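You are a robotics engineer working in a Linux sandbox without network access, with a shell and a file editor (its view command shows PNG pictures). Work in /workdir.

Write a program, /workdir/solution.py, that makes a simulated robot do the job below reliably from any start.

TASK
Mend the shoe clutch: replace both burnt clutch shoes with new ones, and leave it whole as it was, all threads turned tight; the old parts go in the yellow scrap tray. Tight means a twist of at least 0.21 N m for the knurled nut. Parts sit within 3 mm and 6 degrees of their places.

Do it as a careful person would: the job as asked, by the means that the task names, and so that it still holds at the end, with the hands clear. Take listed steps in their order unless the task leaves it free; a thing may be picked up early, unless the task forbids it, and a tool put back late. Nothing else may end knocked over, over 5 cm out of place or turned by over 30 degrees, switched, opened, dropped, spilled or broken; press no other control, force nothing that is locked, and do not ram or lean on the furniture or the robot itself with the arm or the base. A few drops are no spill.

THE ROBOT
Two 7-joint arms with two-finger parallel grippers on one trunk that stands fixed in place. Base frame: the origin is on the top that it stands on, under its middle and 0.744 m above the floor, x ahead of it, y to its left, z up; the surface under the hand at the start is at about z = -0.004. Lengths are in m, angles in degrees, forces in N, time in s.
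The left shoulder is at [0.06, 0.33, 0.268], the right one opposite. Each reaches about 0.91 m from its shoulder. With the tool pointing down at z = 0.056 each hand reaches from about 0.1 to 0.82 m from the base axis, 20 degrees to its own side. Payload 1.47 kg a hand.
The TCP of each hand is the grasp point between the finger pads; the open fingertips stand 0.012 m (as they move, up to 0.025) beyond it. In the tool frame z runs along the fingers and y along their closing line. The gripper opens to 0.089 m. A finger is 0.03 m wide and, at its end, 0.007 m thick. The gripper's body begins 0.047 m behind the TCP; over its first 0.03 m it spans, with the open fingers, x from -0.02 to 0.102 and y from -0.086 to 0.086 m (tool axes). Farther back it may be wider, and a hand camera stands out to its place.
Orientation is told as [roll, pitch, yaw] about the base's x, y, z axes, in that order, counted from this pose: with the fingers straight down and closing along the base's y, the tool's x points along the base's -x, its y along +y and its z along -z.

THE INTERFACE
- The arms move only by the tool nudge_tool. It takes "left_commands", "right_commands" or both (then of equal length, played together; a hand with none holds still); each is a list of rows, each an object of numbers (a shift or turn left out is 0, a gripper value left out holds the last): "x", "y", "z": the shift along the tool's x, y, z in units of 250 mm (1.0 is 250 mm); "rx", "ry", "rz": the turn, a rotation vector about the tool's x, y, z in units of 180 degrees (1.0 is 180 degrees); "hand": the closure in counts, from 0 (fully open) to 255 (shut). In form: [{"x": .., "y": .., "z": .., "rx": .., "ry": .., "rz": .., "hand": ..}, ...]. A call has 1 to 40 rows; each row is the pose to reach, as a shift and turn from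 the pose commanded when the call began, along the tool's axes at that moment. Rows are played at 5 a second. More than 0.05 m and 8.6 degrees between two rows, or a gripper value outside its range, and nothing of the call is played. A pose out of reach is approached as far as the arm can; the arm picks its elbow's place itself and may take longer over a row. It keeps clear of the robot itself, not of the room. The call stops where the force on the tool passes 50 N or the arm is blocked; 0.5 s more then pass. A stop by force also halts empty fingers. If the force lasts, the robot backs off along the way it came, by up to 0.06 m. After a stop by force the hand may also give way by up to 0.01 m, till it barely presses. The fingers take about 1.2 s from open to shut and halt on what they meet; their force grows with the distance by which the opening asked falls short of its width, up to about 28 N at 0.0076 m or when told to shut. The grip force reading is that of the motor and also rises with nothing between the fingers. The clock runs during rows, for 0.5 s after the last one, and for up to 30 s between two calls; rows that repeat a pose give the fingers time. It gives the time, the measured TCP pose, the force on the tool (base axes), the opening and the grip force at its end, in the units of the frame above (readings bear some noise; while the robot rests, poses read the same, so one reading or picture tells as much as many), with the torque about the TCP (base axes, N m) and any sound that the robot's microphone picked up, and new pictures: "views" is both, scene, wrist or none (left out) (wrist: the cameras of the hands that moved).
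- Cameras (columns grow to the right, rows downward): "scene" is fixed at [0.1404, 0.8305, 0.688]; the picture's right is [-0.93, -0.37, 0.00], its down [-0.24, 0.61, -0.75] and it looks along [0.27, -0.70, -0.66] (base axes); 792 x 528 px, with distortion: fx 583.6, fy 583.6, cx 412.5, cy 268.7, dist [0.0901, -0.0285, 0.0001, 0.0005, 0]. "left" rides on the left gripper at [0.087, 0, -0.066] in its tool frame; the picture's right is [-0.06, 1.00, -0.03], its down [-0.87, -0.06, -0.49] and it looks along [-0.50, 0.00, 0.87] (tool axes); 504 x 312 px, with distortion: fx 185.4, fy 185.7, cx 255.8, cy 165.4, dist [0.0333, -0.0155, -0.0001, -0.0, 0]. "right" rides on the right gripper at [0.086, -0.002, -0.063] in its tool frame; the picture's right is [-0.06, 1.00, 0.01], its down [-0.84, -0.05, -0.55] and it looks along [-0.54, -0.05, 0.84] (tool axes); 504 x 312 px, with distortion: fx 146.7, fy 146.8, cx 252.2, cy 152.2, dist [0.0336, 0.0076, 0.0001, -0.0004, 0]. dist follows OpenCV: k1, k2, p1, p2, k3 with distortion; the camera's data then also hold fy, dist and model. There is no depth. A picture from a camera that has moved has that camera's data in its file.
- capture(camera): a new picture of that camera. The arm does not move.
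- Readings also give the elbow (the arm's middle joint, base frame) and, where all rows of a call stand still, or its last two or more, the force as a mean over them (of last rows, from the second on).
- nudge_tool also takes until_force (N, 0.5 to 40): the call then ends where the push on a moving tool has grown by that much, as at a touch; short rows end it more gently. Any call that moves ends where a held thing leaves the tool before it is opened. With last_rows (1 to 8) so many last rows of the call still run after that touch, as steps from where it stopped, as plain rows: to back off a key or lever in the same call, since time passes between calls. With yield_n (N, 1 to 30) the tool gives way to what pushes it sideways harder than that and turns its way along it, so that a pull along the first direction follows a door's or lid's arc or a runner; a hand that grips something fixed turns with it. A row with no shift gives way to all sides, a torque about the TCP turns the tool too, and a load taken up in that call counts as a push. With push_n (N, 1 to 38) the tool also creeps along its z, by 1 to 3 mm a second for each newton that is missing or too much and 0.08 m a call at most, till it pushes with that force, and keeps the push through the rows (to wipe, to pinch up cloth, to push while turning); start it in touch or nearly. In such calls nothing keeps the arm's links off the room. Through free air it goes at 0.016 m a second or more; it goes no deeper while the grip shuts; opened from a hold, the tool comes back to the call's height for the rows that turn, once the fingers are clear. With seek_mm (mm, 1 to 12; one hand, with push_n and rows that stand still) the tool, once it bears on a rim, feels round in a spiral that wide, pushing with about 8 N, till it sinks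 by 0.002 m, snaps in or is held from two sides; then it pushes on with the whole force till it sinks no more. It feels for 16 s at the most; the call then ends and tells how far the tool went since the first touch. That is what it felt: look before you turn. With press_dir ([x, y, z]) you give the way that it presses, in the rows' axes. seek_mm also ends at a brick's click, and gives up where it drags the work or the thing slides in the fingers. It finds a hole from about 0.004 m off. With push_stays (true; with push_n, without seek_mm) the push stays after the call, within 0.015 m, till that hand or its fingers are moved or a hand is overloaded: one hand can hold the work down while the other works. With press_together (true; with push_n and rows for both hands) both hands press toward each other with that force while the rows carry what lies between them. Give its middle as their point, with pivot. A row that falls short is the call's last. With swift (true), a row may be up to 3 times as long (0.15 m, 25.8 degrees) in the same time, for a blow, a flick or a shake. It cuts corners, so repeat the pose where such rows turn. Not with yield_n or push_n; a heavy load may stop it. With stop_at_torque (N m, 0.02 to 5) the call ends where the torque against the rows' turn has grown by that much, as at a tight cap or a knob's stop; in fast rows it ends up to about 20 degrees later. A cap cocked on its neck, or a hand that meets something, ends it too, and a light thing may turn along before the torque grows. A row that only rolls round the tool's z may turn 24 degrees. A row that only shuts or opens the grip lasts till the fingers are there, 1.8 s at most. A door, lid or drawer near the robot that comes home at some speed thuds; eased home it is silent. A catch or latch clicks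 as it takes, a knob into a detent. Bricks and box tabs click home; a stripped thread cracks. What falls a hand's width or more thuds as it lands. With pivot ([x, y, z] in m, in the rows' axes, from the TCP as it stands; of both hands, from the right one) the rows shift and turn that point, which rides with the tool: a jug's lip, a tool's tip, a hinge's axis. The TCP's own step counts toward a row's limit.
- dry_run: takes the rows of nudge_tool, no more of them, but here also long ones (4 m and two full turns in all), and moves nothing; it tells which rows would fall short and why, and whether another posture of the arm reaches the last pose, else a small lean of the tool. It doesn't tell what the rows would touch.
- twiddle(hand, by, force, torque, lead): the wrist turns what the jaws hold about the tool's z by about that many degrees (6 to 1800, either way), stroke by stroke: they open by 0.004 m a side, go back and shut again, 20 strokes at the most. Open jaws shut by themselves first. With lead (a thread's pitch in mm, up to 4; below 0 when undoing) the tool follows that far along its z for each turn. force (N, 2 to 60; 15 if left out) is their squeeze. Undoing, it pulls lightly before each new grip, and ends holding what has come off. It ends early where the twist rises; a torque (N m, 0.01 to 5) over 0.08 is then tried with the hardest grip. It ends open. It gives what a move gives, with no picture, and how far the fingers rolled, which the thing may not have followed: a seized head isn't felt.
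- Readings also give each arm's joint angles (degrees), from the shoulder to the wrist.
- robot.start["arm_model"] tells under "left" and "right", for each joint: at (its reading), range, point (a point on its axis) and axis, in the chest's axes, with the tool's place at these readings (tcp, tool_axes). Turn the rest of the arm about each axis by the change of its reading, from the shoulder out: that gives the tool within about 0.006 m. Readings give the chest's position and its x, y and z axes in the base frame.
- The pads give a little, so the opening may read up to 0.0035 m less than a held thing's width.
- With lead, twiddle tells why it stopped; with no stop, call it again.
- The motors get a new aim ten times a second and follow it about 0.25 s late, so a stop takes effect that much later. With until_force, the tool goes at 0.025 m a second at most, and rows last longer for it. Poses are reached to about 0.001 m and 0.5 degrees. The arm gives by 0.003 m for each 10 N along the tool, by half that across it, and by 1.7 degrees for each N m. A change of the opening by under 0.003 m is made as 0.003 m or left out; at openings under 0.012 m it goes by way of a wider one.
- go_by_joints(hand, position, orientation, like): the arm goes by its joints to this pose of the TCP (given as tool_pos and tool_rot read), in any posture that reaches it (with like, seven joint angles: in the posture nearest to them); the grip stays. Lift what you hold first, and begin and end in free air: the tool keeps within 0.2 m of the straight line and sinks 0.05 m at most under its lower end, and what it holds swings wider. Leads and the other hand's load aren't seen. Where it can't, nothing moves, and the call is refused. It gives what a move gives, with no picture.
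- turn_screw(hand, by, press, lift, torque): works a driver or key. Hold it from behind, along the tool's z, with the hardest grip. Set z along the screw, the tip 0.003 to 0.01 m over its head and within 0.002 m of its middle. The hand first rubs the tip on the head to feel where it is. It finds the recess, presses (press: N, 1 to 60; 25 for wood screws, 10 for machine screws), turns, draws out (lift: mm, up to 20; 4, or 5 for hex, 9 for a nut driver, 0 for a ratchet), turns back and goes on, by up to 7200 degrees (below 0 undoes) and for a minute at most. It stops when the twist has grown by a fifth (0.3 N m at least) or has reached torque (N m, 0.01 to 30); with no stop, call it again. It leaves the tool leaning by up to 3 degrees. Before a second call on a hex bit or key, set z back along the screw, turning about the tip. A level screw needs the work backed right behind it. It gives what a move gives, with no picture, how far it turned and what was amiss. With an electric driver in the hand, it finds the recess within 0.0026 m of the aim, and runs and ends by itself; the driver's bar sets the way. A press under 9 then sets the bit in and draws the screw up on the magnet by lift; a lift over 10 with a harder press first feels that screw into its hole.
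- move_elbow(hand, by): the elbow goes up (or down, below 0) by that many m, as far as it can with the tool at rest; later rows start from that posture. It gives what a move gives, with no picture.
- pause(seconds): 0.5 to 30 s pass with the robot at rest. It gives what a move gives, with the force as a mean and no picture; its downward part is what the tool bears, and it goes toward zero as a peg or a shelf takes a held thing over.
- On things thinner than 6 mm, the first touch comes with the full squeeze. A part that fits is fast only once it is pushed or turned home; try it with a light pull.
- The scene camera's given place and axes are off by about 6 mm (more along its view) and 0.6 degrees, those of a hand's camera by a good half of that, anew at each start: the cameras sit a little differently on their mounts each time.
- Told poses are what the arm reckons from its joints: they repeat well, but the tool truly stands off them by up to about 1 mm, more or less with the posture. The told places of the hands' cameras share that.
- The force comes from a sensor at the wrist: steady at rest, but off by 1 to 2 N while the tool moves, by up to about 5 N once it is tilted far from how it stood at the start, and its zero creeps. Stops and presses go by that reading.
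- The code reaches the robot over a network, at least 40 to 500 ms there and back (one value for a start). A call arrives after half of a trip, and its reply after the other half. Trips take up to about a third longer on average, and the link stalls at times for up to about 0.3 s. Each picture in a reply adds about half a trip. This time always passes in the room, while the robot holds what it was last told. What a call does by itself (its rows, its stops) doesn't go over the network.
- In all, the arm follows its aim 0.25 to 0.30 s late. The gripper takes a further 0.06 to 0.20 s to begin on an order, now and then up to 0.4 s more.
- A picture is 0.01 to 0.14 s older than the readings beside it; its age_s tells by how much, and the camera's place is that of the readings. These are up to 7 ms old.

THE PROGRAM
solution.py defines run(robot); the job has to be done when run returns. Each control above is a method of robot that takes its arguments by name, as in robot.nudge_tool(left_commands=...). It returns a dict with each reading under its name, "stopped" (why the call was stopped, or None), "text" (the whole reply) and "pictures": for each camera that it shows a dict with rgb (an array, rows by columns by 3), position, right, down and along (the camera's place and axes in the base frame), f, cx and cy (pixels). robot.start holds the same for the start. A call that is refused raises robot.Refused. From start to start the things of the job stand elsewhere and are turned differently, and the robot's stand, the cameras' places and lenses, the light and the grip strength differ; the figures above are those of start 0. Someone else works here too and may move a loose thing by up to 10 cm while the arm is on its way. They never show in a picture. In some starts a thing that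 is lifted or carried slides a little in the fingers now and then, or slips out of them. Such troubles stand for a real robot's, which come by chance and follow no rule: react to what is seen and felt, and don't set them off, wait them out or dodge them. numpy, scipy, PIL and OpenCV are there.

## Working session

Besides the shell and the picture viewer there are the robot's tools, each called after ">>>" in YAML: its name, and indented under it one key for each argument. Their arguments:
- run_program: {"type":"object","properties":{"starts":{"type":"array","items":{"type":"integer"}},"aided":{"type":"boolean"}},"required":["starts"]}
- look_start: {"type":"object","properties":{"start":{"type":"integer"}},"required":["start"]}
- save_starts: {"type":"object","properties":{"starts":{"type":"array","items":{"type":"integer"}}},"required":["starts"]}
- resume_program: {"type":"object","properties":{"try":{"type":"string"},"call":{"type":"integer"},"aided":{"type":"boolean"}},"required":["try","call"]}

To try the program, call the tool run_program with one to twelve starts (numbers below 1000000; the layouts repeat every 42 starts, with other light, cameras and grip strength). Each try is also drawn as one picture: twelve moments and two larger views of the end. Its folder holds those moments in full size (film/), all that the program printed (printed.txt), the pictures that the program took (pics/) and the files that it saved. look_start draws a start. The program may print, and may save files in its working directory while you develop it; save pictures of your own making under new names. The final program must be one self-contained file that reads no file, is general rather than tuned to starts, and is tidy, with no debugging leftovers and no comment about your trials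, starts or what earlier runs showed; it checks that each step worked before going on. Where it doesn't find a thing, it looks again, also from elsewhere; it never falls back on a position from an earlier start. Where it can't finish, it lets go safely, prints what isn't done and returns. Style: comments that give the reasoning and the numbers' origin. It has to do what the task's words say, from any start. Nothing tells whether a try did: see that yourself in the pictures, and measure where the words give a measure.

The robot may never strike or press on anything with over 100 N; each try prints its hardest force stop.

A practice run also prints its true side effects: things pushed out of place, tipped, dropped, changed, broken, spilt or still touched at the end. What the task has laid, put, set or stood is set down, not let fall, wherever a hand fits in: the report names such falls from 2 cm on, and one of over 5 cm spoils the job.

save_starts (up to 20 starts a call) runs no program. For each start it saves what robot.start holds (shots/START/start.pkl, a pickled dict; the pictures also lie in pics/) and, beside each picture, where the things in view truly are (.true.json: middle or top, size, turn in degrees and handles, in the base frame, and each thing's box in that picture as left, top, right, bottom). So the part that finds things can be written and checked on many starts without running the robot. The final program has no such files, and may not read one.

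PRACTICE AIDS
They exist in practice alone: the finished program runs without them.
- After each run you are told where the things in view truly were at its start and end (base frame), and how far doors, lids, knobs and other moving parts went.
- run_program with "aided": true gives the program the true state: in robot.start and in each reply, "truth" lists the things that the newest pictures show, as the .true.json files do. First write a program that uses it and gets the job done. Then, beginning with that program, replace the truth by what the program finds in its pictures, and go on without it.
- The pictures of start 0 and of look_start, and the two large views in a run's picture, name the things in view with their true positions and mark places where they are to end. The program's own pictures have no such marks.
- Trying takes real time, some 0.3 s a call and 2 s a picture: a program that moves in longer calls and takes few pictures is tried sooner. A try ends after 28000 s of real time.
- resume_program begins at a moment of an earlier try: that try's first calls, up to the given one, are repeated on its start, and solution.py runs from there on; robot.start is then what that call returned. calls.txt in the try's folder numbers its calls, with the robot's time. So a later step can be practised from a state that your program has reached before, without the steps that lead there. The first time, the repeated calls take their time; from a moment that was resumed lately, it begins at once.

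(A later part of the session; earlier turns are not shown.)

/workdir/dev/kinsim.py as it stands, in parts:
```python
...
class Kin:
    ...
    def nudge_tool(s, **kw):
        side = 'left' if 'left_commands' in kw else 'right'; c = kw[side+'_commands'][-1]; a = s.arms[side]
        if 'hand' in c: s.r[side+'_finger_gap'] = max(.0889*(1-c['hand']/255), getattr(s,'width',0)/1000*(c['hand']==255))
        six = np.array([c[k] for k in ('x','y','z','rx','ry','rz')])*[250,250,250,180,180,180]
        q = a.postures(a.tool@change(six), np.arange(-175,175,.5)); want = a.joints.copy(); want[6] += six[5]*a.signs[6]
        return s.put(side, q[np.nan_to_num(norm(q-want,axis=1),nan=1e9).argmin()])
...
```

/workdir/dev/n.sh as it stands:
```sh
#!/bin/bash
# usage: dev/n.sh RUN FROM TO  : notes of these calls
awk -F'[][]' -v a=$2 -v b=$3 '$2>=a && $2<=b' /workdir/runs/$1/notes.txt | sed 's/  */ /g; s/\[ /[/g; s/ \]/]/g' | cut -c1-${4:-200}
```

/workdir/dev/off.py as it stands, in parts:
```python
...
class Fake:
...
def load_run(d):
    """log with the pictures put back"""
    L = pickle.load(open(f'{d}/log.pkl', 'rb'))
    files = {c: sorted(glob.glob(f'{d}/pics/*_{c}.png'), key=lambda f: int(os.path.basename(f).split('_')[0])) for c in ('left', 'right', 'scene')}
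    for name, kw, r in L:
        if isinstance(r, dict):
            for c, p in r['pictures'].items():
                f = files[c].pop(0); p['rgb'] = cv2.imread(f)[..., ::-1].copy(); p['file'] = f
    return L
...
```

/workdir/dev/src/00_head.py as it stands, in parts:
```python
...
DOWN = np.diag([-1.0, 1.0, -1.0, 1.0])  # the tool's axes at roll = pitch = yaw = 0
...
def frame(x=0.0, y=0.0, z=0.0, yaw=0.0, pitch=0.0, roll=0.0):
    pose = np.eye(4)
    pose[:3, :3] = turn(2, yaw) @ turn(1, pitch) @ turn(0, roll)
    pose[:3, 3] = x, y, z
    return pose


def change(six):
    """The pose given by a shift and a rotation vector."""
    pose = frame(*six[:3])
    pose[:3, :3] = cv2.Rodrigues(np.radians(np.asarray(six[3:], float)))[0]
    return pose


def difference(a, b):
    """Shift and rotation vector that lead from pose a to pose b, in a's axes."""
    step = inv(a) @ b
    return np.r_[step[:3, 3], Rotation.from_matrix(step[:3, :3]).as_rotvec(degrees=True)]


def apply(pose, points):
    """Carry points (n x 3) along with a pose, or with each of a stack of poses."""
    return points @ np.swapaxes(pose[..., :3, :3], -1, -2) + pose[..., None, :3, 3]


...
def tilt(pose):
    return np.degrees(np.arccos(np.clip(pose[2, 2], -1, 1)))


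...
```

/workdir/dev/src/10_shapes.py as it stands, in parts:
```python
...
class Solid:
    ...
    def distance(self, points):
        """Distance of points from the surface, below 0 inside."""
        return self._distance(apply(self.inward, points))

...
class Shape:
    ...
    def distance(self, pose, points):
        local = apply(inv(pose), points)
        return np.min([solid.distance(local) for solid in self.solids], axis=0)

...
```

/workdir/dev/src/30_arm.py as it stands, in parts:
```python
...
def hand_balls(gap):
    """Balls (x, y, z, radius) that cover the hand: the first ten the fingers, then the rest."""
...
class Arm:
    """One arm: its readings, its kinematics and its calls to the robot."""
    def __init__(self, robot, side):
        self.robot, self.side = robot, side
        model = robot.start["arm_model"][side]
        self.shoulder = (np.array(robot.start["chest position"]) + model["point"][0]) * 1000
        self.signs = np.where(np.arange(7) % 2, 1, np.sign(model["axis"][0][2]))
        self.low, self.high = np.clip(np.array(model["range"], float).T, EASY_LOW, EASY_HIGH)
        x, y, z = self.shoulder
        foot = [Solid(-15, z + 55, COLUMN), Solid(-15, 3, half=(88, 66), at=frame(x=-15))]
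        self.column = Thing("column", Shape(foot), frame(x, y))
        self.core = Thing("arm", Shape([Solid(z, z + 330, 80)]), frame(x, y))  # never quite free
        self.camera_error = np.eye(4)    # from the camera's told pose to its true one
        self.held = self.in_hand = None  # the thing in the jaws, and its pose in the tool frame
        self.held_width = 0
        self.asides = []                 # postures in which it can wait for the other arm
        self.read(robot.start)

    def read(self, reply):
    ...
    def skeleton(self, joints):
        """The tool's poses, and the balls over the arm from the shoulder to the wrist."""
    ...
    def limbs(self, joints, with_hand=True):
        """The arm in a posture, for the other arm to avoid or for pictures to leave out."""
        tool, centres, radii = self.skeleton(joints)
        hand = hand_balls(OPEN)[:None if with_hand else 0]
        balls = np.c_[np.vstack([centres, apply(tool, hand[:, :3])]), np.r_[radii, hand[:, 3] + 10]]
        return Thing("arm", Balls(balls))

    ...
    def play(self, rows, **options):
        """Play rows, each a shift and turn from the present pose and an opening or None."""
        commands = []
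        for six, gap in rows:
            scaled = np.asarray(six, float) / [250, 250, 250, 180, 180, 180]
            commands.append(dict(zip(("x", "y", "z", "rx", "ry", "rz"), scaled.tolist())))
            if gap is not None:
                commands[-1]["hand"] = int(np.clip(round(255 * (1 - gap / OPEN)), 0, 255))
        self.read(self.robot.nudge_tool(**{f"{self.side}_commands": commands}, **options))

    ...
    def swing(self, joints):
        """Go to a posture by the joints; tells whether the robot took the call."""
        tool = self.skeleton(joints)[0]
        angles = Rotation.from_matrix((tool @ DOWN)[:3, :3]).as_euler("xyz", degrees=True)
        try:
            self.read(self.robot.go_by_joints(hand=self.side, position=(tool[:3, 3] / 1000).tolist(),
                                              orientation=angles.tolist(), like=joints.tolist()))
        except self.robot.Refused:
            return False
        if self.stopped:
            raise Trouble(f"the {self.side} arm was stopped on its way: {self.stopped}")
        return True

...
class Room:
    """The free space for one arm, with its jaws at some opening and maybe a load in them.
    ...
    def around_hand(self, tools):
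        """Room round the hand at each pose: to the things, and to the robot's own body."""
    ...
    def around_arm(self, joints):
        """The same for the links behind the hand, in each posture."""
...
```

```bash
cd /workdir/dev && cat > a3.py <<'E'
from off import *
rows=[]
for d in sorted(glob.glob('/workdir/runs/02[45]_*')):
    L=pickle.load(open(d+'/log.pkl','rb')); F=Fake(L[0][2]); arms={s:Arm(F,s) for s in ('left','right')}; aim={s:arms[s].tool for s in arms}
    for i,(n,kw,r) in enumerate(L[1:],1):
        if not isinstance(r,dict) or n=='capture': continue
        s=kw.get('hand') or ('left' if 'left_commands' in kw else 'right'); a=arms[s]; before=a.tool; f0=a.force
        for x in arms.values(): x.read(r)
        if n=='go_by_joints':
            want=frame(*np.array(kw['position'])*1000,*kw['orientation'][::-1])@DOWN
            rows.append(('joints',difference(want,a.tool),difference(want,a.tool),0)); aim[s]=want; last='j'; continue
        c=kw[s+'_commands'][-1]; six=np.array([c[k] for k in ('x','y','z','rx','ry','rz')])*[250,250,250,180,180,180]
        aim[s]=aim[s]@change(six)
        if r['stopped'] or 'push_n' in kw: aim[s]=a.tool; continue
        if abs(six[5])<20 and norm(six)>0 and norm(a.force)<2.6:
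            kind=('down' if six[2]>15 else 'up' if six[2]<-15 else 'small')
            rows.append((kind,difference(aim[s],a.tool),difference(before@change(six),a.tool),0))
for k in ('joints','small','down','up'):
    A=np.array([r[1] for r in rows if r[0]==k]); B=np.array([r[2] for r in rows if r[0]==k])
    print(k,len(A)); print('  vs aim  mean',A.mean(0),'sd',A.std(0)); print('  vs meas mean',B.mean(0),'sd',B.std(0))
E
python3 a3.py
cat > a4.py <<'E'
from off import *
for d in sys.argv[1:]:
    L=pickle.load(open('/workdir/runs/'+d+'/log.pkl','rb')); F=Fake(L[0][2]); arms={s:Arm(F,s) for s in ('left','right')}; show=0
    for i,(n,kw,r) in enumerate(L[1:],1):
        if n=='go_by_joints' and (isinstance(r,str) or show):
            a=arms[kw['hand']]; o=arms['left' if a.side=='right' else 'right']; q=np.array(kw['like'])
            B=o.limbs(o.joints); air=[(B.distance(a.limbs(j).shape.centres)-a.limbs(j).shape.radii).min() for j in np.linspace(a.joints,q,12)]
            R=Room(a,[o.column],-5,a.gap); J=np.linspace(a.joints,q,12); h=R.around_hand(a.skeleton(J)[0]); m=R.around_arm(J)
            print(d[-3:],i,a.side[0],'REF' if isinstance(r,str) else 'ok ',a.joints.round().astype(int),q.round().astype(int),np.round(np.array(kw['position'])*1000).astype(int),'air %d %d %d'%(air[0],min(air),air[-1]),'own %d %d'%(h[1].min(),m[1].min()))
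            show=isinstance(r,str)
        if isinstance(r,dict) and n!='capture':
            for x in arms.values(): x.read(r)
E
python3 a4.py 025_start10 025_start19 025_start9 024_start7 | sed 's/  */ /g'
```

```text
joints 1026
  vs aim  mean [-0.04 -0.01  0.03  0.01 -0.    0.  ] sd [0.42 0.46 0.35 0.13 0.14 0.14]
  vs meas mean [-0.04 -0.01  0.03  0.01 -0.    0.  ] sd [0.42 0.46 0.35 0.13 0.14 0.14]
small 585
  vs aim  mean [-0.03 -0.06  0.02  0.02 -0.02 -0.14] sd [0.38 0.35 0.35 0.15 0.15 0.33]
  vs meas mean [ 0.03 -0.03 -0.02  0.    0.01  0.  ] sd [0.43 0.37 0.36 0.14 0.14 0.19]
down 186
  vs aim  mean [-0.05 -0.03  0.05 -0.    0.01  0.01] sd [0.3  0.27 0.34 0.14 0.15 0.15]
  vs meas mean [-0.03  0.04  0.03 -0.01  0.01 -0.  ] sd [0.4  0.39 0.47 0.17 0.18 0.19]
up 335
  vs aim  mean [-0.02 -0.01 -0.08  0.01 -0.01 -0.01] sd [0.51 0.35 0.35 0.1  0.11 0.14]
  vs meas mean [ 0.01  0.05 -0.02  0.    0.01  0.  ] sd [0.46 0.37 0.48 0.07 0.06 0.06]
t10 90 l REF [ 14 -10 1 99 0 91 0] [ 30 -29 0 115 0 93 0] [337 170 400] air 77 -24 -24 own 242 195
t10 91 l REF [ 14 -10 1 99 0 91 0] [ 29 -27 0 114 0 94 1] [344 173 405] air 77 -19 -19 own 249 195
t10 92 l REF [ 14 -10 1 99 0 91 0] [ 30 -25 0 116 1 90 -6] [352 154 385] air 77 -13 -13 own 250 195
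t10 93 l ok [ 14 -10 1 99 0 91 0] [14 -9 1 96 0 93 0] [467 221 411] air 77 77 77 own 325 195
t10 94 l REF [14 -9 1 96 0 92 0] [ 30 -29 0 115 0 93 0] [337 170 400] air 78 -24 -24 own 242 195
t10 95 l ok [14 -9 1 96 0 92 0] [ 22 -19 0 106 1 93 -1] [400 193 409] air 78 28 28 own 286 195
t10 96 l REF [ 22 -19 0 106 0 93 -1] [ 30 -29 0 115 0 93 0] [337 170 400] air 28 -24 -24 own 242 195
t10 97 l REF [ 22 -19 0 106 0 93 -1] [ 30 -29 0 115 0 93 0] [337 170 400] air 28 -24 -24 own 242 195
t10 98 l REF [ 22 -19 0 106 0 93 -1] [ 30 -28 0 114 0 94 1] [340 173 405] air 28 -23 -23 own 245 195
t10 99 l REF [ 22 -19 0 106 0 93 -1] [ 30 -25 0 116 1 90 -6] [352 154 385] air 28 -13 -13 own 250 195
t10 100 l ok [ 22 -19 0 106 0 93 -1] [ 22 -18 0 104 1 95 -1] [400 193 421] air 28 28 30 own 286 195
t10 101 l REF [ 22 -18 0 103 1 95 -1] [ 30 -29 0 115 0 93 0] [337 170 400] air 31 -24 -24 own 242 195
t10 102 l ok [ 22 -18 0 103 1 95 -1] [ 26 -24 -1 109 1 95 -1] [368 185 412] air 31 -2 -2 own 266 195
t10 103 l REF [ 26 -23 -1 109 1 95 -1] [ 30 -29 0 115 0 93 0] [337 170 400] air -2 -24 -24 own 242 196
t10 104 l ok [ 26 -23 -1 109 1 95 -1] [ 15 -10 0 99 0 91 0] [466 221 400] air -2 -2 78 own 266 195
t19 162 l REF [-13 -33 24 157 20 53 33] [-69 -39 49 172 63 40 102] [309 457 81] air 256 256 300 own 94 29
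t19 163 l REF [-13 -33 24 157 20 53 33] [-69 -42 48 172 63 42 103] [303 459 85] air 256 256 295 own 90 25
t19 164 l ok [-13 -33 24 157 20 53 33] [-27 -35 24 159 26 55 50] [348 316 150] air 256 256 326 own 135 105
t19 165 l REF [-26 -34 23 159 26 55 51] [-69 -39 49 172 63 40 102] [309 457 81] air 327 300 300 own 94 29
t19 166 l ok [-26 -34 23 159 26 55 51] [-20 -42 28 145 34 47 56] [452 225 312] air 327 204 204 own 136 106
t19 167 l REF [-20 -42 29 145 34 46 56] [-66 -40 50 175 64 43 103] [291 432 64] air 205 205 301 own 70 17
t19 168 l ok [-20 -42 29 145 34 46 56] [-96 -64 36 164 53 66 57] [252 556 203] air 205 201 201 own 119 61
t19 169 l REF [-93 -62 34 165 51 63 59] [-69 -39 49 172 63 40 102] [309 457 81] air 219 219 300 own 94 29
rt9 174 l REF [-86 -10 -3 99 0 91 0] [ 0 -29 0 115 0 93 0] [380 330 400] air 43 -25 -25 own 242 194
rt9 175 l REF [-86 -10 -3 99 0 91 0] [ -5 -27 -1 114 0 94 1] [382 368 405] air 43 -24 -24 own 248 194
rt9 176 l ok [-86 -10 -3 99 0 91 0] [-54 -16 -2 99 0 96 1] [273 646 436] air 43 31 31 own 311 224
rt9 177 l REF [-52 -16 -3 99 0 96 1] [ 0 -29 0 115 0 93 0] [380 330 400] air 31 -25 -25 own 242 194
rt9 178 l ok [-52 -16 -3 99 0 96 1] [-39 -22 -1 105 0 96 0] [329 552 436] air 31 13 13 own 281 211
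rt9 179 l REF [-38 -22 -1 105 0 96 0] [ 0 -29 0 115 0 93 0] [380 330 400] air 12 -25 -25 own 242 194
rt9 180 l ok [-38 -22 -1 105 0 96 0] [-30 -24 -1 106 -1 96 0] [348 509 436] air 12 0 0 own 272 203
rt9 181 l REF [-32 -24 0 106 -1 96 0] [ 0 -29 0 115 0 93 0] [380 330 400] air 1 -25 -25 own 242 193
rt9 182 l REF [-32 -24 0 106 -1 96 0] [ 0 -29 0 115 0 93 0] [380 330 400] air 1 -25 -25 own 242 193
rt9 183 l REF [-32 -24 0 106 -1 96 0] [ -2 -28 0 114 0 94 1] [379 343 406] air 1 -25 -25 own 244 193
rt9 184 l REF [-32 -24 0 106 -1 96 0] [-20 -24 1 103 0 100 1] [373 442 454] air 1 -10 -10 own 272 198
rt9 185 l REF [-32 -24 0 106 -1 96 0] [-25 -28 2 110 0 96 -1] [354 459 434] air 1 -11 -11 own 254 196
rt9 186 l REF [-32 -24 0 106 -1 96 0] [-16 -27 -1 111 0 95 -1] [373 422 418] air 1 -17 -17 own 254 194
rt9 187 l ok [-32 -24 0 106 -1 96 0] [-135 -10 0 99 0 91 0] [-237 627 400] air 1 1 55 own 272 204
rt7 13 l REF [-33 -10 2 99 1 91 -1] [ 8 -52 2 94 -5 119 51] [187 321 590] air 118 30 108 own 243 188
rt7 14 l ok [-33 -10 2 99 1 91 -1] [ 58 -62 -37 105 -17 128 72] [243 437 449] air 118 28 60 own 162 195
```

```bash
cd /workdir/dev && cat > a5.py <<'E'
from off import *
out=[]
for d in sorted(glob.glob('/workdir/runs/02[2-9]_*/log.pkl')):
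    L=pickle.load(open(d,'rb')); F=Fake(L[0][2]); arms={s:Arm(F,s) for s in ('left','right')}
    for i,(n,kw,r) in enumerate(L[1:],1):
        if n=='go_by_joints':
            q=np.array(kw['like']); a=arms[kw['hand']]; tool,c,rad=a.skeleton(q)
            if q[3]>160: out.append((q[3],d.split('/')[-2],i,'REF' if isinstance(r,str) else 'ok',q.round().astype(int),None if isinstance(r,str) else np.round(r[a.side+'_joint angles']).astype(int),'r',(norm(c[-7:,:2]-a.shoulder[:2],axis=1)-rad[-7:]).round().astype(int),'lean',round(tilt(tool@DOWN))))
for o in sorted(out,key=lambda o:-o[0])[:26]: print(*o[1:])
E
python3 a5.py | sed 's/  */ /g'; ./n.sh 025_start19 150 162 | grep -v "track\|play"
```

```text
024_start0 157 ok [ 1 -38 -26 175 -24 43 -10] [ 0 -38 -25 175 -23 43 -10] r [ 26 13 35 75 107 135 114] lean 0
025_start19 167 REF [-66 -40 50 175 64 43 103] None r [ 83 64 58 73 115 79 111] lean 13
025_start18 161 ok [-41 -36 -7 174 -13 56 -16] [-41 -36 -8 174 -13 56 -16] r [-18 -23 19 67 108 127 126] lean 15
025_start14 160 ok [-42 -33 2 174 1 39 124] [-42 -33 1 174 1 39 124] r [-37 -18 24 70 113 122 121] lean 0
024_start6 149 ok [-48 -34 -6 174 -10 46 -30] [-47 -33 -7 173 -11 46 -30] r [-30 -17 25 73 113 130 125] lean 7
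025_start17 153 ok [-60 -33 0 174 0 39 114] [-60 -33 -1 174 0 39 114] r [-39 -17 25 72 114 123 122] lean 0
024_start5 148 ok [-18 -31 -1 173 -1 37 -42] [-18 -30 -2 173 -1 37 -42] r [-47 -8 32 77 117 127 125] lean 0
024_start3 180 ok [ 73 -30 18 173 26 35 102] [ 71 -30 20 173 28 35 101] r [ -8 7 37 76 118 107 123] lean 7
025_start15 161 ok [-30 -35 -2 173 -6 49 -18] [-30 -35 -2 173 -5 50 -19] r [-28 -24 20 69 113 126 126] lean 8
025_start9 155 ok [-30 -33 -2 173 -3 55 -4] [-30 -33 -2 173 -3 55 -4] r [-37 -16 26 74 117 128 136] lean 15
024_start0 200 ok [ 45 -31 -1 173 -1 38 -112] [ 45 -31 -1 173 -1 38 -112] r [-47 -7 34 79 120 130 128] lean 0
025_start16 163 ok [-30 -29 -1 172 -1 36 -36] [-30 -29 -1 172 -1 36 -36] r [-41 0 39 83 123 132 131] lean 0
025_start19 163 REF [-69 -42 48 172 63 42 103] None r [ 86 66 61 76 123 88 116] lean 15
024_start6 134 ok [-49 -28 0 172 0 36 -34] [-50 -28 0 172 0 36 -34] r [-39 3 42 85 125 134 133] lean 0
025_start18 144 ok [-43 -30 -2 172 -6 46 -18] [-43 -30 -3 172 -6 46 -17] r [-44 -5 37 82 124 137 137] lean 8
025_start19 162 REF [-69 -39 49 172 63 40 102] None r [ 81 66 65 82 127 92 120] lean 15
025_start19 165 REF [-69 -39 49 172 63 40 102] None r [ 81 66 65 82 127 92 120] lean 15
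025_start19 169 REF [-69 -39 49 172 63 40 102] None r [ 81 66 65 82 127 92 120] lean 15
025_start15 146 ok [-29 -30 -1 172 -1 38 -20] [-28 -30 -2 172 -2 38 -19] r [-46 -4 37 83 124 134 132] lean 0
025_start12 160 ok [-40 -31 -7 172 -11 45 -32] [-40 -31 -8 172 -12 45 -32] r [-33 -5 36 83 123 141 135] lean 7
024_start0 176 ok [-14 -32 -5 171 -11 55 -18] [-14 -32 -5 172 -11 55 -18] r [-36 -11 33 80 123 139 141] lean 15
024_start3 140 ok [ 58 -44 -1 171 -1 53 -56] [ 57 -44 0 172 0 53 -56] r [ 14 -42 -4 54 106 116 114] lean 0
024_start6 128 ok [ -2 -50 26 171 23 58 66] [ -2 -50 25 172 22 58 66] r [ 67 27 14 42 105 92 112] lean 0
025_start18 190 ok [ 24 -43 0 171 0 53 -86] [ 25 -43 -1 171 -1 53 -85] r [ 10 -45 -2 56 108 118 116] lean 0
025_start12 138 ok [-32 -51 26 171 41 81 36] [-33 -52 27 171 42 82 35] r [ 73 31 13 39 104 83 119] lean 27
025_start18 138 ok [ 24 -43 0 171 0 52 94] [ 25 -43 -1 171 -1 52 95] r [ 10 -46 -2 57 109 119 117] lean 0
[150] t=313.8 lower burnt shoe True [-0.83 0.46 0.48 0.17 0.2 0.] | true-est [0.76 -0.82 -3.19] yaw 0.1 tilt 11
[153] t=318.2 REACH burnt shoe left cost 47.76 [304.6 138.95 33.17]
[156] t=323.3 realign left [0.59 -0.01 0.] 0.04 -> [294.39 172.23 -0.83]
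[159] t=331.1 reached True burnt shoe left cost 47.76 [304.93 138.89 33.17]
[162] t=338.3 REFUSED go_by_joints it found no way there; nothing moved
```

```bash
cd /workdir/dev && cat > a5.py <<'E'
from off import *
out=[]
for d in sorted(glob.glob('/workdir/runs/0[12]*_*/log.pkl')):
    L=pickle.load(open(d,'rb'))
    try: F=Fake(L[0][2]); arms={s:Arm(F,s) for s in ('left','right')}
    except Exception: continue
    for i,(n,kw,r) in enumerate(L[1:],1):
        if n=='go_by_joints' and 'like' in kw:
            q=np.array(kw['like']); a=arms[kw['hand']]; tool,c,rad=a.skeleton(q)
            D=cdist(c[:4],c[8:])-rad[:4,None]-rad[8:]
            hb=hand_balls(80); H=cdist(c[4:12],apply(tool,hb[:-4,:3]))-rad[4:12,None]-hb[:-4,3]
            if q[3]>150: out.append((D.min(),d.split('/')[-2],i,'REF' if isinstance(r,str) else 'ok',q.round().astype(int),D.min(1).round(),'col',(a.column.distance(c[8:])-rad[8:]).round(),'hand',H.min().round(),'low',(c[:,2]-rad).min().round()))
out.sort(key=lambda o:o[0])
for k,o in enumerate(out):
    if k<8 or o[3]=='REF': print(k,*o[1:])
E
python3 a5.py | sed 's/  */ /g' | head -30
```

```text
0 025_start19 167 REF [-66 -40 50 175 64 43 103] [-1. 2. 41. 23.] col [137. 83. 42. 18. 41. 5. 41.] hand 133.0 low 210.0
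1 025_start19 163 REF [-69 -42 48 172 63 42 103] [ 9. 10. 48. 26.] col [140. 89. 51. 28. 49. 14. 51.] hand 133.0 low 210.0
2 025_start19 162 REF [-69 -39 49 172 63 40 102] [ 9. 11. 50. 27.] col [143. 91. 52. 31. 53. 18. 53.] hand 133.0 low 210.0
3 025_start19 165 REF [-69 -39 49 172 63 40 102] [ 9. 11. 50. 27.] col [143. 91. 52. 31. 53. 18. 53.] hand 133.0 low 210.0
4 025_start19 169 REF [-69 -39 49 172 63 40 102] [ 9. 11. 50. 27.] col [143. 91. 52. 31. 53. 18. 53.] hand 133.0 low 210.0
5 013_start4 16 ok [ 41 -76 -14 177 -14 79 55] [81. 68. 33. 20.] col [122. 73. 47. 26. 27. 39. 71.] hand 103.0 low 210.0
6 013_start23 16 ok [ 46 -80 -21 177 -21 83 75] [89. 75. 34. 20.] col [122. 70. 39. 18. 27. 44. 71.] hand 96.0 low 210.0
7 013_start28 22 REF [ 84 -25 -1 176 97 -14 -75] [30. 57. 35. 21.] col [158. 97. 42. 10. 35. -7. 11.] hand 102.0 low 210.0
166 013_start23 19 REF [ -36 -40 38 158 -152 -58 10] [103. 65. 90. 44.] col [172. 134. 108. 97. 112. 141. 129.] hand 97.0 low 210.0
168 013_start4 19 REF [ -37 -41 41 158 -150 -59 10] [101. 63. 91. 45.] col [171. 133. 108. 98. 113. 143. 130.] hand 97.0 low 210.0
196 013_start23 28 REF [ 5 -16 10 155 -140 -73 60] [147. 102. 99. 48.] col [189. 142. 113. 109. 134. 167. 151.] hand 89.0 low 210.0
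```

```bash
cd /workdir && ls dev dev/src runs && cat dev/build.sh && wc -l dev/src/*
```

```text
dev:
X.pkl
X2.pkl
a1.py
a2.py
a3.py
a4.py
a5.py
build.sh
collect.py
crop.py
e.py
e1.py
ed.py
geo.py
geo1.py
geo2.py
kin.py
kinsim.py
lay.pkl
lib0.py
map.py
n.sh
odd.py
off.py
rec.py
s1.png
s2.png
sheet.py
src
sv.py
t.py
t2.py
t_all.txt
table.py
table.txt
table2.py
tables.pkl
tr.py
x1.py

dev/src:
00_head.py
10_shapes.py
20_vision.py
30_arm.py
40_bench.py
50_handling.py
60_job.py

runs:
002_start1
005_start0
006_start0
007_start0
008_start0
009_start0
010_start0
011_start33
012_start30
013_start1
013_start13
013_start23
013_start28
013_start4
013_start9
017_start0
017_start13
017_start23
017_start3
017_start30
017_start33
018_start33
019_start10
019_start13
019_start23
019_start3
019_start30
019_start33
020_start33
021_start1
022_start1
023_start1
024_start0
024_start2
024_start3
024_start5
024_start6
024_start7
025_start10
025_start11
025_start12
025_start13
025_start14
025_start15
025_start16
025_start17
025_start18
025_start19
025_start4
025_start9
#!/bin/bash
# usage: dev/build.sh [extra files...]   (no extras: the final program)
cd /workdir
python3 - "$@" <<'P'
import sys, glob
parts = sorted(glob.glob('dev/src/*.py')) + sys.argv[1:]
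text = '\n\n\n'.join(open(p).read().strip('\n') for p in parts) + '\n'
open('solution.py', 'w').write(text)
compile(text, 'solution.py', 'exec')
print(len(text.split('\n')), 'lines')
P
  114 dev/src/00_head.py
  235 dev/src/10_shapes.py
  255 dev/src/20_vision.py
  341 dev/src/30_arm.py
  343 dev/src/40_bench.py
  279 dev/src/50_handling.py
  232 dev/src/60_job.py
 1799 total
```

```bash
cd /workdir && cat dev/src/00_head.py dev/src/10_shapes.py
```

```text
"""Mend the shoe clutch: swap its two burnt shoes for new ones and build it up again.

The clutch is a stack on an upright shaft, in the order of the leaflet: three shoes on
pins, a side plate, a drum and a knurled nut. The robot takes the stack apart, lays the
burnt shoes in the scrap tray, fits the new ones and puts everything back. Each move is
done by the arm that has more room for it.

Every thing is found by matching a model of its edges to the pictures. Every way of an
arm is checked against these models before it is taken, and the last stretch toward any
contact is felt. A part is looked for afresh before each grip, and measured in the fingers
before it is fitted, since things may be moved and may slide.

Lengths are in mm, angles in degrees, forces in N; poses are 4 x 4 matrices.
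"""
import functools
import itertools
from collections import namedtuple

import cv2
import numpy as np
from numpy.linalg import inv, norm
from scipy.sparse.csgraph import dijkstra
from scipy.spatial.distance import cdist
from scipy.spatial.transform import Rotation


class Trouble(Exception):
    """A step that did not work, even after looking and trying again."""


class Slip(Trouble):
    """The jaws have lost what they held."""


# ----------------------------------------------------------------------------- geometry

DOWN = np.diag([-1.0, 1.0, -1.0, 1.0])  # the tool's axes at roll = pitch = yaw = 0


def wrap(angle, period=360):
    return (angle + period / 2) % period - period / 2


def turn(axis, angle):
    """Rotation matrices about axis 0, 1 or 2, for one angle or an array of them."""
    angle = np.radians(angle)
    i, j = (axis + 1) % 3, (axis + 2) % 3
    matrix = np.zeros(np.shape(angle) + (3, 3))
    matrix[..., axis, axis] = 1
    matrix[..., i, i] = matrix[..., j, j] = np.cos(angle)
    matrix[..., j, i] = np.sin(angle)
    matrix[..., i, j] = -np.sin(angle)
    return matrix


def frame(x=0.0, y=0.0, z=0.0, yaw=0.0, pitch=0.0, roll=0.0):
    pose = np.eye(4)
    pose[:3, :3] = turn(2, yaw) @ turn(1, pitch) @ turn(0, roll)
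    pose[:3, 3] = x, y, z
    return pose


def change(six):
    """The pose given by a shift and a rotation vector."""
    pose = frame(*six[:3])
    pose[:3, :3] = cv2.Rodrigues(np.radians(np.asarray(six[3:], float)))[0]
    return pose


def difference(a, b):
    """Shift and rotation vector that lead from pose a to pose b, in a's axes."""
    step = inv(a) @ b
    return np.r_[step[:3, 3], Rotation.from_matrix(step[:3, :3]).as_rotvec(degrees=True)]


def apply(pose, points):
    """Carry points (n x 3) along with a pose, or with each of a stack of poses."""
    return points @ np.swapaxes(pose[..., :3, :3], -1, -2) + pose[..., None, :3, 3]


def raised(pose, height):
    return frame(z=height) @ pose


def heading(pose):
    return np.degrees(np.arctan2(pose[1, 0], pose[0, 0]))


def tilt(pose):
    return np.degrees(np.arccos(np.clip(pose[2, 2], -1, 1)))


def apart(a, b):
    """Level distance between two poses."""
    return norm(a[:2, 3] - b[:2, 3])


def alike(a, b, distance, angle):
    six = difference(a, b)
    return norm(six[:3]) < distance and norm(six[3:]) < angle


def polar(radius, angle, z=0.0):
    return np.array([radius * np.cos(np.radians(angle)), radius * np.sin(np.radians(angle)), z])


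def both_ways(limit, step):
    return np.arange(-limit, limit + step / 2, step)


def unit(vectors):
    return vectors / np.maximum(norm(vectors, axis=-1, keepdims=True), 1e-9)


# ------------------------------------------------------------------------------- shapes

class Solid:
    """A prism between two heights, over a rectangle (half sides) grown by a radius.

    It may be bored out, cut down to a sector (half angle) and set at a pose of its own.
    """

    def __init__(self, low, high, radius=0, half=(0, 0), bore=0, sector=0, at=np.eye(4)):
        self.low, self.high, self.radius, self.half = low, high, radius, half
        self.bore, self.sector, self.at, self.inward = bore, sector, at, inv(at)

    def _distance(self, points):
        x, y, z = points[..., 0], np.abs(points[..., 1]), points[..., 2]
        dx, dy = np.abs(x) - self.half[0], y - self.half[1]
        core = np.hypot(np.maximum(dx, 0), np.maximum(dy, 0)) + np.minimum(np.maximum(dx, dy), 0)
        side = core - self.radius
        if self.bore:
            side = np.maximum(side, self.bore - core)
        if self.sector:
            cos, sin, _ = polar(1, self.sector)
            side = np.maximum(side, y * cos - x * sin)
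        up = np.maximum(self.low - z, z - self.high)
        inside = np.minimum(np.maximum(side, up), 0)
        return np.hypot(np.maximum(side, 0), np.maximum(up, 0)) + inside

    def distance(self, points):
        """Distance of points from the surface, below 0 inside."""
        return self._distance(apply(self.inward, points))

    def hides(self, points, eye):
        """Which points lie behind this solid: their rays are sampled inside its bounding box."""
        points = apply(self.inward, points)
        rays = apply(self.inward, eye[None]) - points
        wide, deep = self.half[0] + self.radius, self.half[1] + self.radius
        box = np.array([[[-wide, -deep, self.low]], [[wide, deep, self.high]]])
        cuts = (box - points) / np.where(rays == 0, 1e-9, rays)
        enter, leave = cuts.min(0).max(1).clip(0, 1), cuts.max(0).min(1).clip(0, 1)
        hit = leave > enter + 1e-4
        if hit.any():
            steps = np.linspace(enter[hit], leave[hit], 14)[1:-1, :, None]
            hit[hit] = (self._distance(points[hit] + steps * rays[hit]) < -0.3).any(0)
        return hit

    def flanks(self, eye):
        """The two lines along which a round solid turns out of sight."""
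        x, y, _ = apply(self.inward, eye[None])[0]
        toward = np.degrees(np.arctan2(y, x))
        aside = np.degrees(np.arccos(self.radius / max(np.hypot(x, y), self.radius)))
        ends = [[polar(self.radius, angle, z) for z in (self.low, self.high)]
                for angle in (toward - aside, toward + aside)]
        return np.vstack([line(*apply(self.at, np.array(pair))) for pair in ends])


def line(a, b, step=2.0):
    """A straight edge as rows of a point and a direction, short of its blurred corners."""
    a, b = np.asarray(a, float), np.asarray(b, float)
    along = unit(b - a)
    points = np.linspace(a + 1.5 * along, b - 1.5 * along, max(2, int(norm(b - a) / step)))
    return np.hstack([points, np.tile(along, (len(points), 1))])


def arc(radius, z, start=0, end=360, centre=(0, 0, 0), step=2.0):
    """A level round edge as rows of a point and a direction."""
    count = max(2, int(np.radians(abs(end - start)) * radius / step))
    angles = start + (end - start) * (np.arange(count) + 0.5) / count
    return np.array([np.r_[polar(radius, a, z) + centre, polar(1, a + 90)] for a in angles])


def outline(corners, step=2.0):
    return np.vstack([line(corners[i - 1], corners[i], step) for i in range(len(corners))])


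def rectangle(x, y, z):
    return np.array([[x, y, z], [-x, y, z], [-x, -y, z], [x, -y, z]], float)


def rounded_rectangle(x, y, radius, z):
    centres, edges = rectangle(x, y, 0), []
    for i, centre in enumerate(centres):
        out = polar(radius, 90 * i, z)
        edges += [arc(radius, z, 90 * i, 90 * i + 90, centre, 4),
                  line(centres[i - 1] + out, centre + out, 4)]
    return np.vstack(edges)


class Shape:
    """What a thing fills (solids and round rods) and the edges that a picture shows of it.

    It looks the same again when it is turned by its period.
    """

    def __init__(self, solids=(), rods=(), edges=(), period=360):
        self.solids, self.rods, self.period = [*solids, *rods], rods, period
        self.edges = np.vstack([np.empty((0, 6)), *edges])
        self.radius = norm(self.edges[:, :2], axis=1).max(initial=0)

    def distance(self, pose, points):
        local = apply(inv(pose), points)
        return np.min([solid.distance(local) for solid in self.solids], axis=0)

    def hides(self, pose, points, eye):
        local = apply(inv(pose), np.vstack([points, eye]))
        return np.any([solid.hides(local[:-1], local[-1]) for solid in self.solids], axis=0)


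class Balls:
    """A rough shape: rows of (x, y, z, radius) in the base frame, whatever the pose."""

    def __init__(self, balls):
        self.centres, self.radii = balls[:, :3], balls[:, 3]

    def distance(self, pose, points):
        gaps = cdist(points.reshape(-1, 3), self.centres) - self.radii
        return gaps.min(1, initial=np.inf).reshape(points.shape[:-1])

    def hides(self, pose, points, eye):
        along = unit(points - eye) @ (self.centres - eye).T
        aside = ((self.centres - eye) ** 2).sum(1) - along ** 2
        before = (along > 0) & (along < norm(points - eye, axis=1)[:, None])
        return (before & (aside < self.radii ** 2)).any(1)


# The sizes below are those of the parts, as measured with the jaws and the hand camera.
# Each shape has its origin under its middle, at the height of its foot.
PIN_CIRCLE = 38.5                  # radius on which all six pins stand
PIVOT_PIN, STOP_PIN = -40, 30      # angles of a shoe's tall and short pin from its middle
SHOE_MIDDLE = 35                   # from the shaft to the middle of a seated shoe
SLOTS = (0, 120, 240)              # angles of the three shoes on the hub
HUB_TOP, PIVOT_TOP, SHAFT_TOP = 34, 60.5, 96
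PLATE_SEAT, DRUM_SEAT, NUT_SEAT = 54, 35.7, 83.3
PITCH, THREAD = 1.25, 7.7          # rise of the nut in one turn, and till it comes off
TRAY_FLOOR, TRAY_RIM = 4, 28


def shoe_shape(lining):
    """A ring sector with two pin holes and a lining that reaches out to the given radius."""
    inner, outer, end, lined, top = 26, 49, 52, 35, 20
    axis = np.array([-SHOE_MIDDLE, 0, 0])

    def point(radius, angle, z):
        return polar(radius, angle, z) + axis

    edges = [arc(radius, top, centre=point(PIN_CIRCLE, angle, 0), step=1.7)
             for radius, angle in ((4.3, PIVOT_PIN), (4.3, STOP_PIN))]
    for z in (0, top):
        edges += [arc(inner, z, 3 - end, end - 3, axis), arc(lining, z, -30, 30, axis)]
        for side in (1, -1):
            edges += [line(point(inner, side * end, z), point(outer, side * end, z)),
                      arc(outer, z, side * (lined + 3), side * (end - 2), axis)]
    edges += [line(point(radius, angle, 0), point(radius, angle, top))
              for radius in (inner, outer) for angle in (end, -end)]
    if lining > outer + 3:  # only a thick lining stands apart from the shoe's own rim
        edges.append(arc(outer, top, -lined, lined, axis))
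    return Shape([Solid(0, top, outer, bore=inner, sector=end, at=frame(*axis)),
                  Solid(0, top, lining, bore=outer - 3, sector=lined, at=frame(*axis))],
                 edges=edges)


def hub_shape():
    """The disc with the shaft, and a tall and a short pin for each shoe."""
    rods = [Solid(HUB_TOP, 70, 7.5), Solid(70, SHAFT_TOP, 6.25)]
    edges = [arc(51.8, HUB_TOP, step=4), arc(5.8, SHAFT_TOP)]
    for slot, (angle, top) in itertools.product(SLOTS, ((PIVOT_PIN, PIVOT_TOP), (STOP_PIN, 48))):
        centre = polar(PIN_CIRCLE, slot + angle)
        rods.append(Solid(HUB_TOP, top, 3.7, at=frame(*centre)))
        edges.append(arc(2.5, top, centre=centre))
    return Shape([Solid(HUB_TOP - 6, HUB_TOP, 52), Solid(11, HUB_TOP, 25)], rods, edges, 120)


def base_shape():
    """The square green plate with its four hexagon bolts."""
    bolts = [outline([corner + polar(5.75, 30 + 60 * i) for i in range(6)])
             for corner in rectangle(55, 55, 15.7)]
    heads = [Solid(0, 15.7, 5, at=frame(*corner)) for corner in rectangle(55, 55, 0)]
    return Shape([Solid(0, 11.2, half=(65, 65))] + heads,
                 edges=[outline(rectangle(64.9, 64.9, z), 4) for z in (0, 11.2)] + bolts, period=180)


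def leaflet_shape():
    """A board that leans back from the front edge of its flat foot."""
    board = frame(y=-96.5, roll=-30)
    face = apply(board, np.array([[210, 0, 2], [-210, 0, 2], [-210, 0, 306], [210, 0, 306]]))
    return Shape([Solid(0, 306, half=(210, 2), at=board @ frame(y=2)), Solid(0, 3, half=(210, 96))],
                 edges=[outline(face, 8), outline(rectangle(210, 96, 3), 8)])


NEW_SHOE, BURNT_SHOE = shoe_shape(54), shoe_shape(51)
HUB, BASE, LEAFLET = hub_shape(), base_shape(), leaflet_shape()
PLATE = Shape([Solid(0, 3, 47.5)], [Solid(3, 12.5, 17)],
              [arc(47.5, 2.9, step=3), arc(16.9, 12.3, step=3), arc(8.5, 12.3)]
              + [arc(4.5, 2.9, centre=polar(PIN_CIRCLE, slot + PIVOT_PIN), step=1.2)
                 for slot in SLOTS], period=120)
DRUM = Shape([], [Solid(0, 33.9, 57.9), Solid(33.9, 47.6, 16)],
             [arc(57.7, 33.9, step=4), arc(57.9, 0.5, step=6), arc(15.8, 47.6, step=3)]
             + [arc(11.05, 33.9, centre=polar(39, 60 * i), step=3) for i in range(6)], period=60)
NUT = Shape([], [Solid(0, 12.8, 14.6)], [arc(14.1, 13), arc(14.5, 0.7), arc(6.2, 13, step=1.5)], 1)
TRAY = Shape([Solid(0, TRAY_FLOOR, 12, (63, 48)), Solid(0, TRAY_RIM, 12, (63, 48), bore=7)],
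             edges=[rounded_rectangle(63, 48, 12, z) for z in (1, TRAY_RIM)], period=180)
SMALL = (BASE, HUB, NEW_SHOE, BURNT_SHOE, PLATE, DRUM, NUT, TRAY)

OPEN = 88.9  # the jaws' full opening


def fingertips(gap):
    """How far the tips stand beyond the TCP: 12 mm when open, and they swing on 55 mm links."""
    return 12 + np.sqrt(55 ** 2 - (gap / 2 - 9) ** 2) - np.sqrt(55 ** 2 - (OPEN / 2 - 9) ** 2)


@functools.lru_cache(maxsize=None)
def hand_shape(gap):
    """The hand in its tool frame; its edges are those of the pads that face the camera."""
    tip, wide = fingertips(gap) - 1.5, 14.8  # the tips are rounded, so they look a little short
    solids, edges = [Solid(-200, -90, 25, (15, 30)), Solid(-90, -47, half=(20, 45))], []
    for side in (1, -1):
        face, back = side * gap / 2, side * (gap / 2 + 7.5)
        for low, high, half in ((42, 0, (wide, 3.75)), (50, 10, (12, 8)), (100, 42, (20, 22))):
            solids.append(Solid(tip - low, tip - high, half=half, at=frame(y=face + side * half[1])))
        edges += [line((x, y, tip - length), (x, y, tip))
                  for x, y, length in ((wide, face, 28), (-wide, face, 28), (wide, back, 16))]
        edges += [line((wide - 3, face, tip), (3 - wide, face, tip)),
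                  line((wide, face + side, tip), (wide, back - side, tip), 1)]
    return Shape(solids, edges=edges)


class Thing:
    """A shape at the pose where it was last seen or left."""

    def __init__(self, name, shape, pose=np.eye(4)):
        self.name, self.shape, self.pose = name, shape, pose

    def distance(self, points):
        return self.shape.distance(self.pose, points)
```

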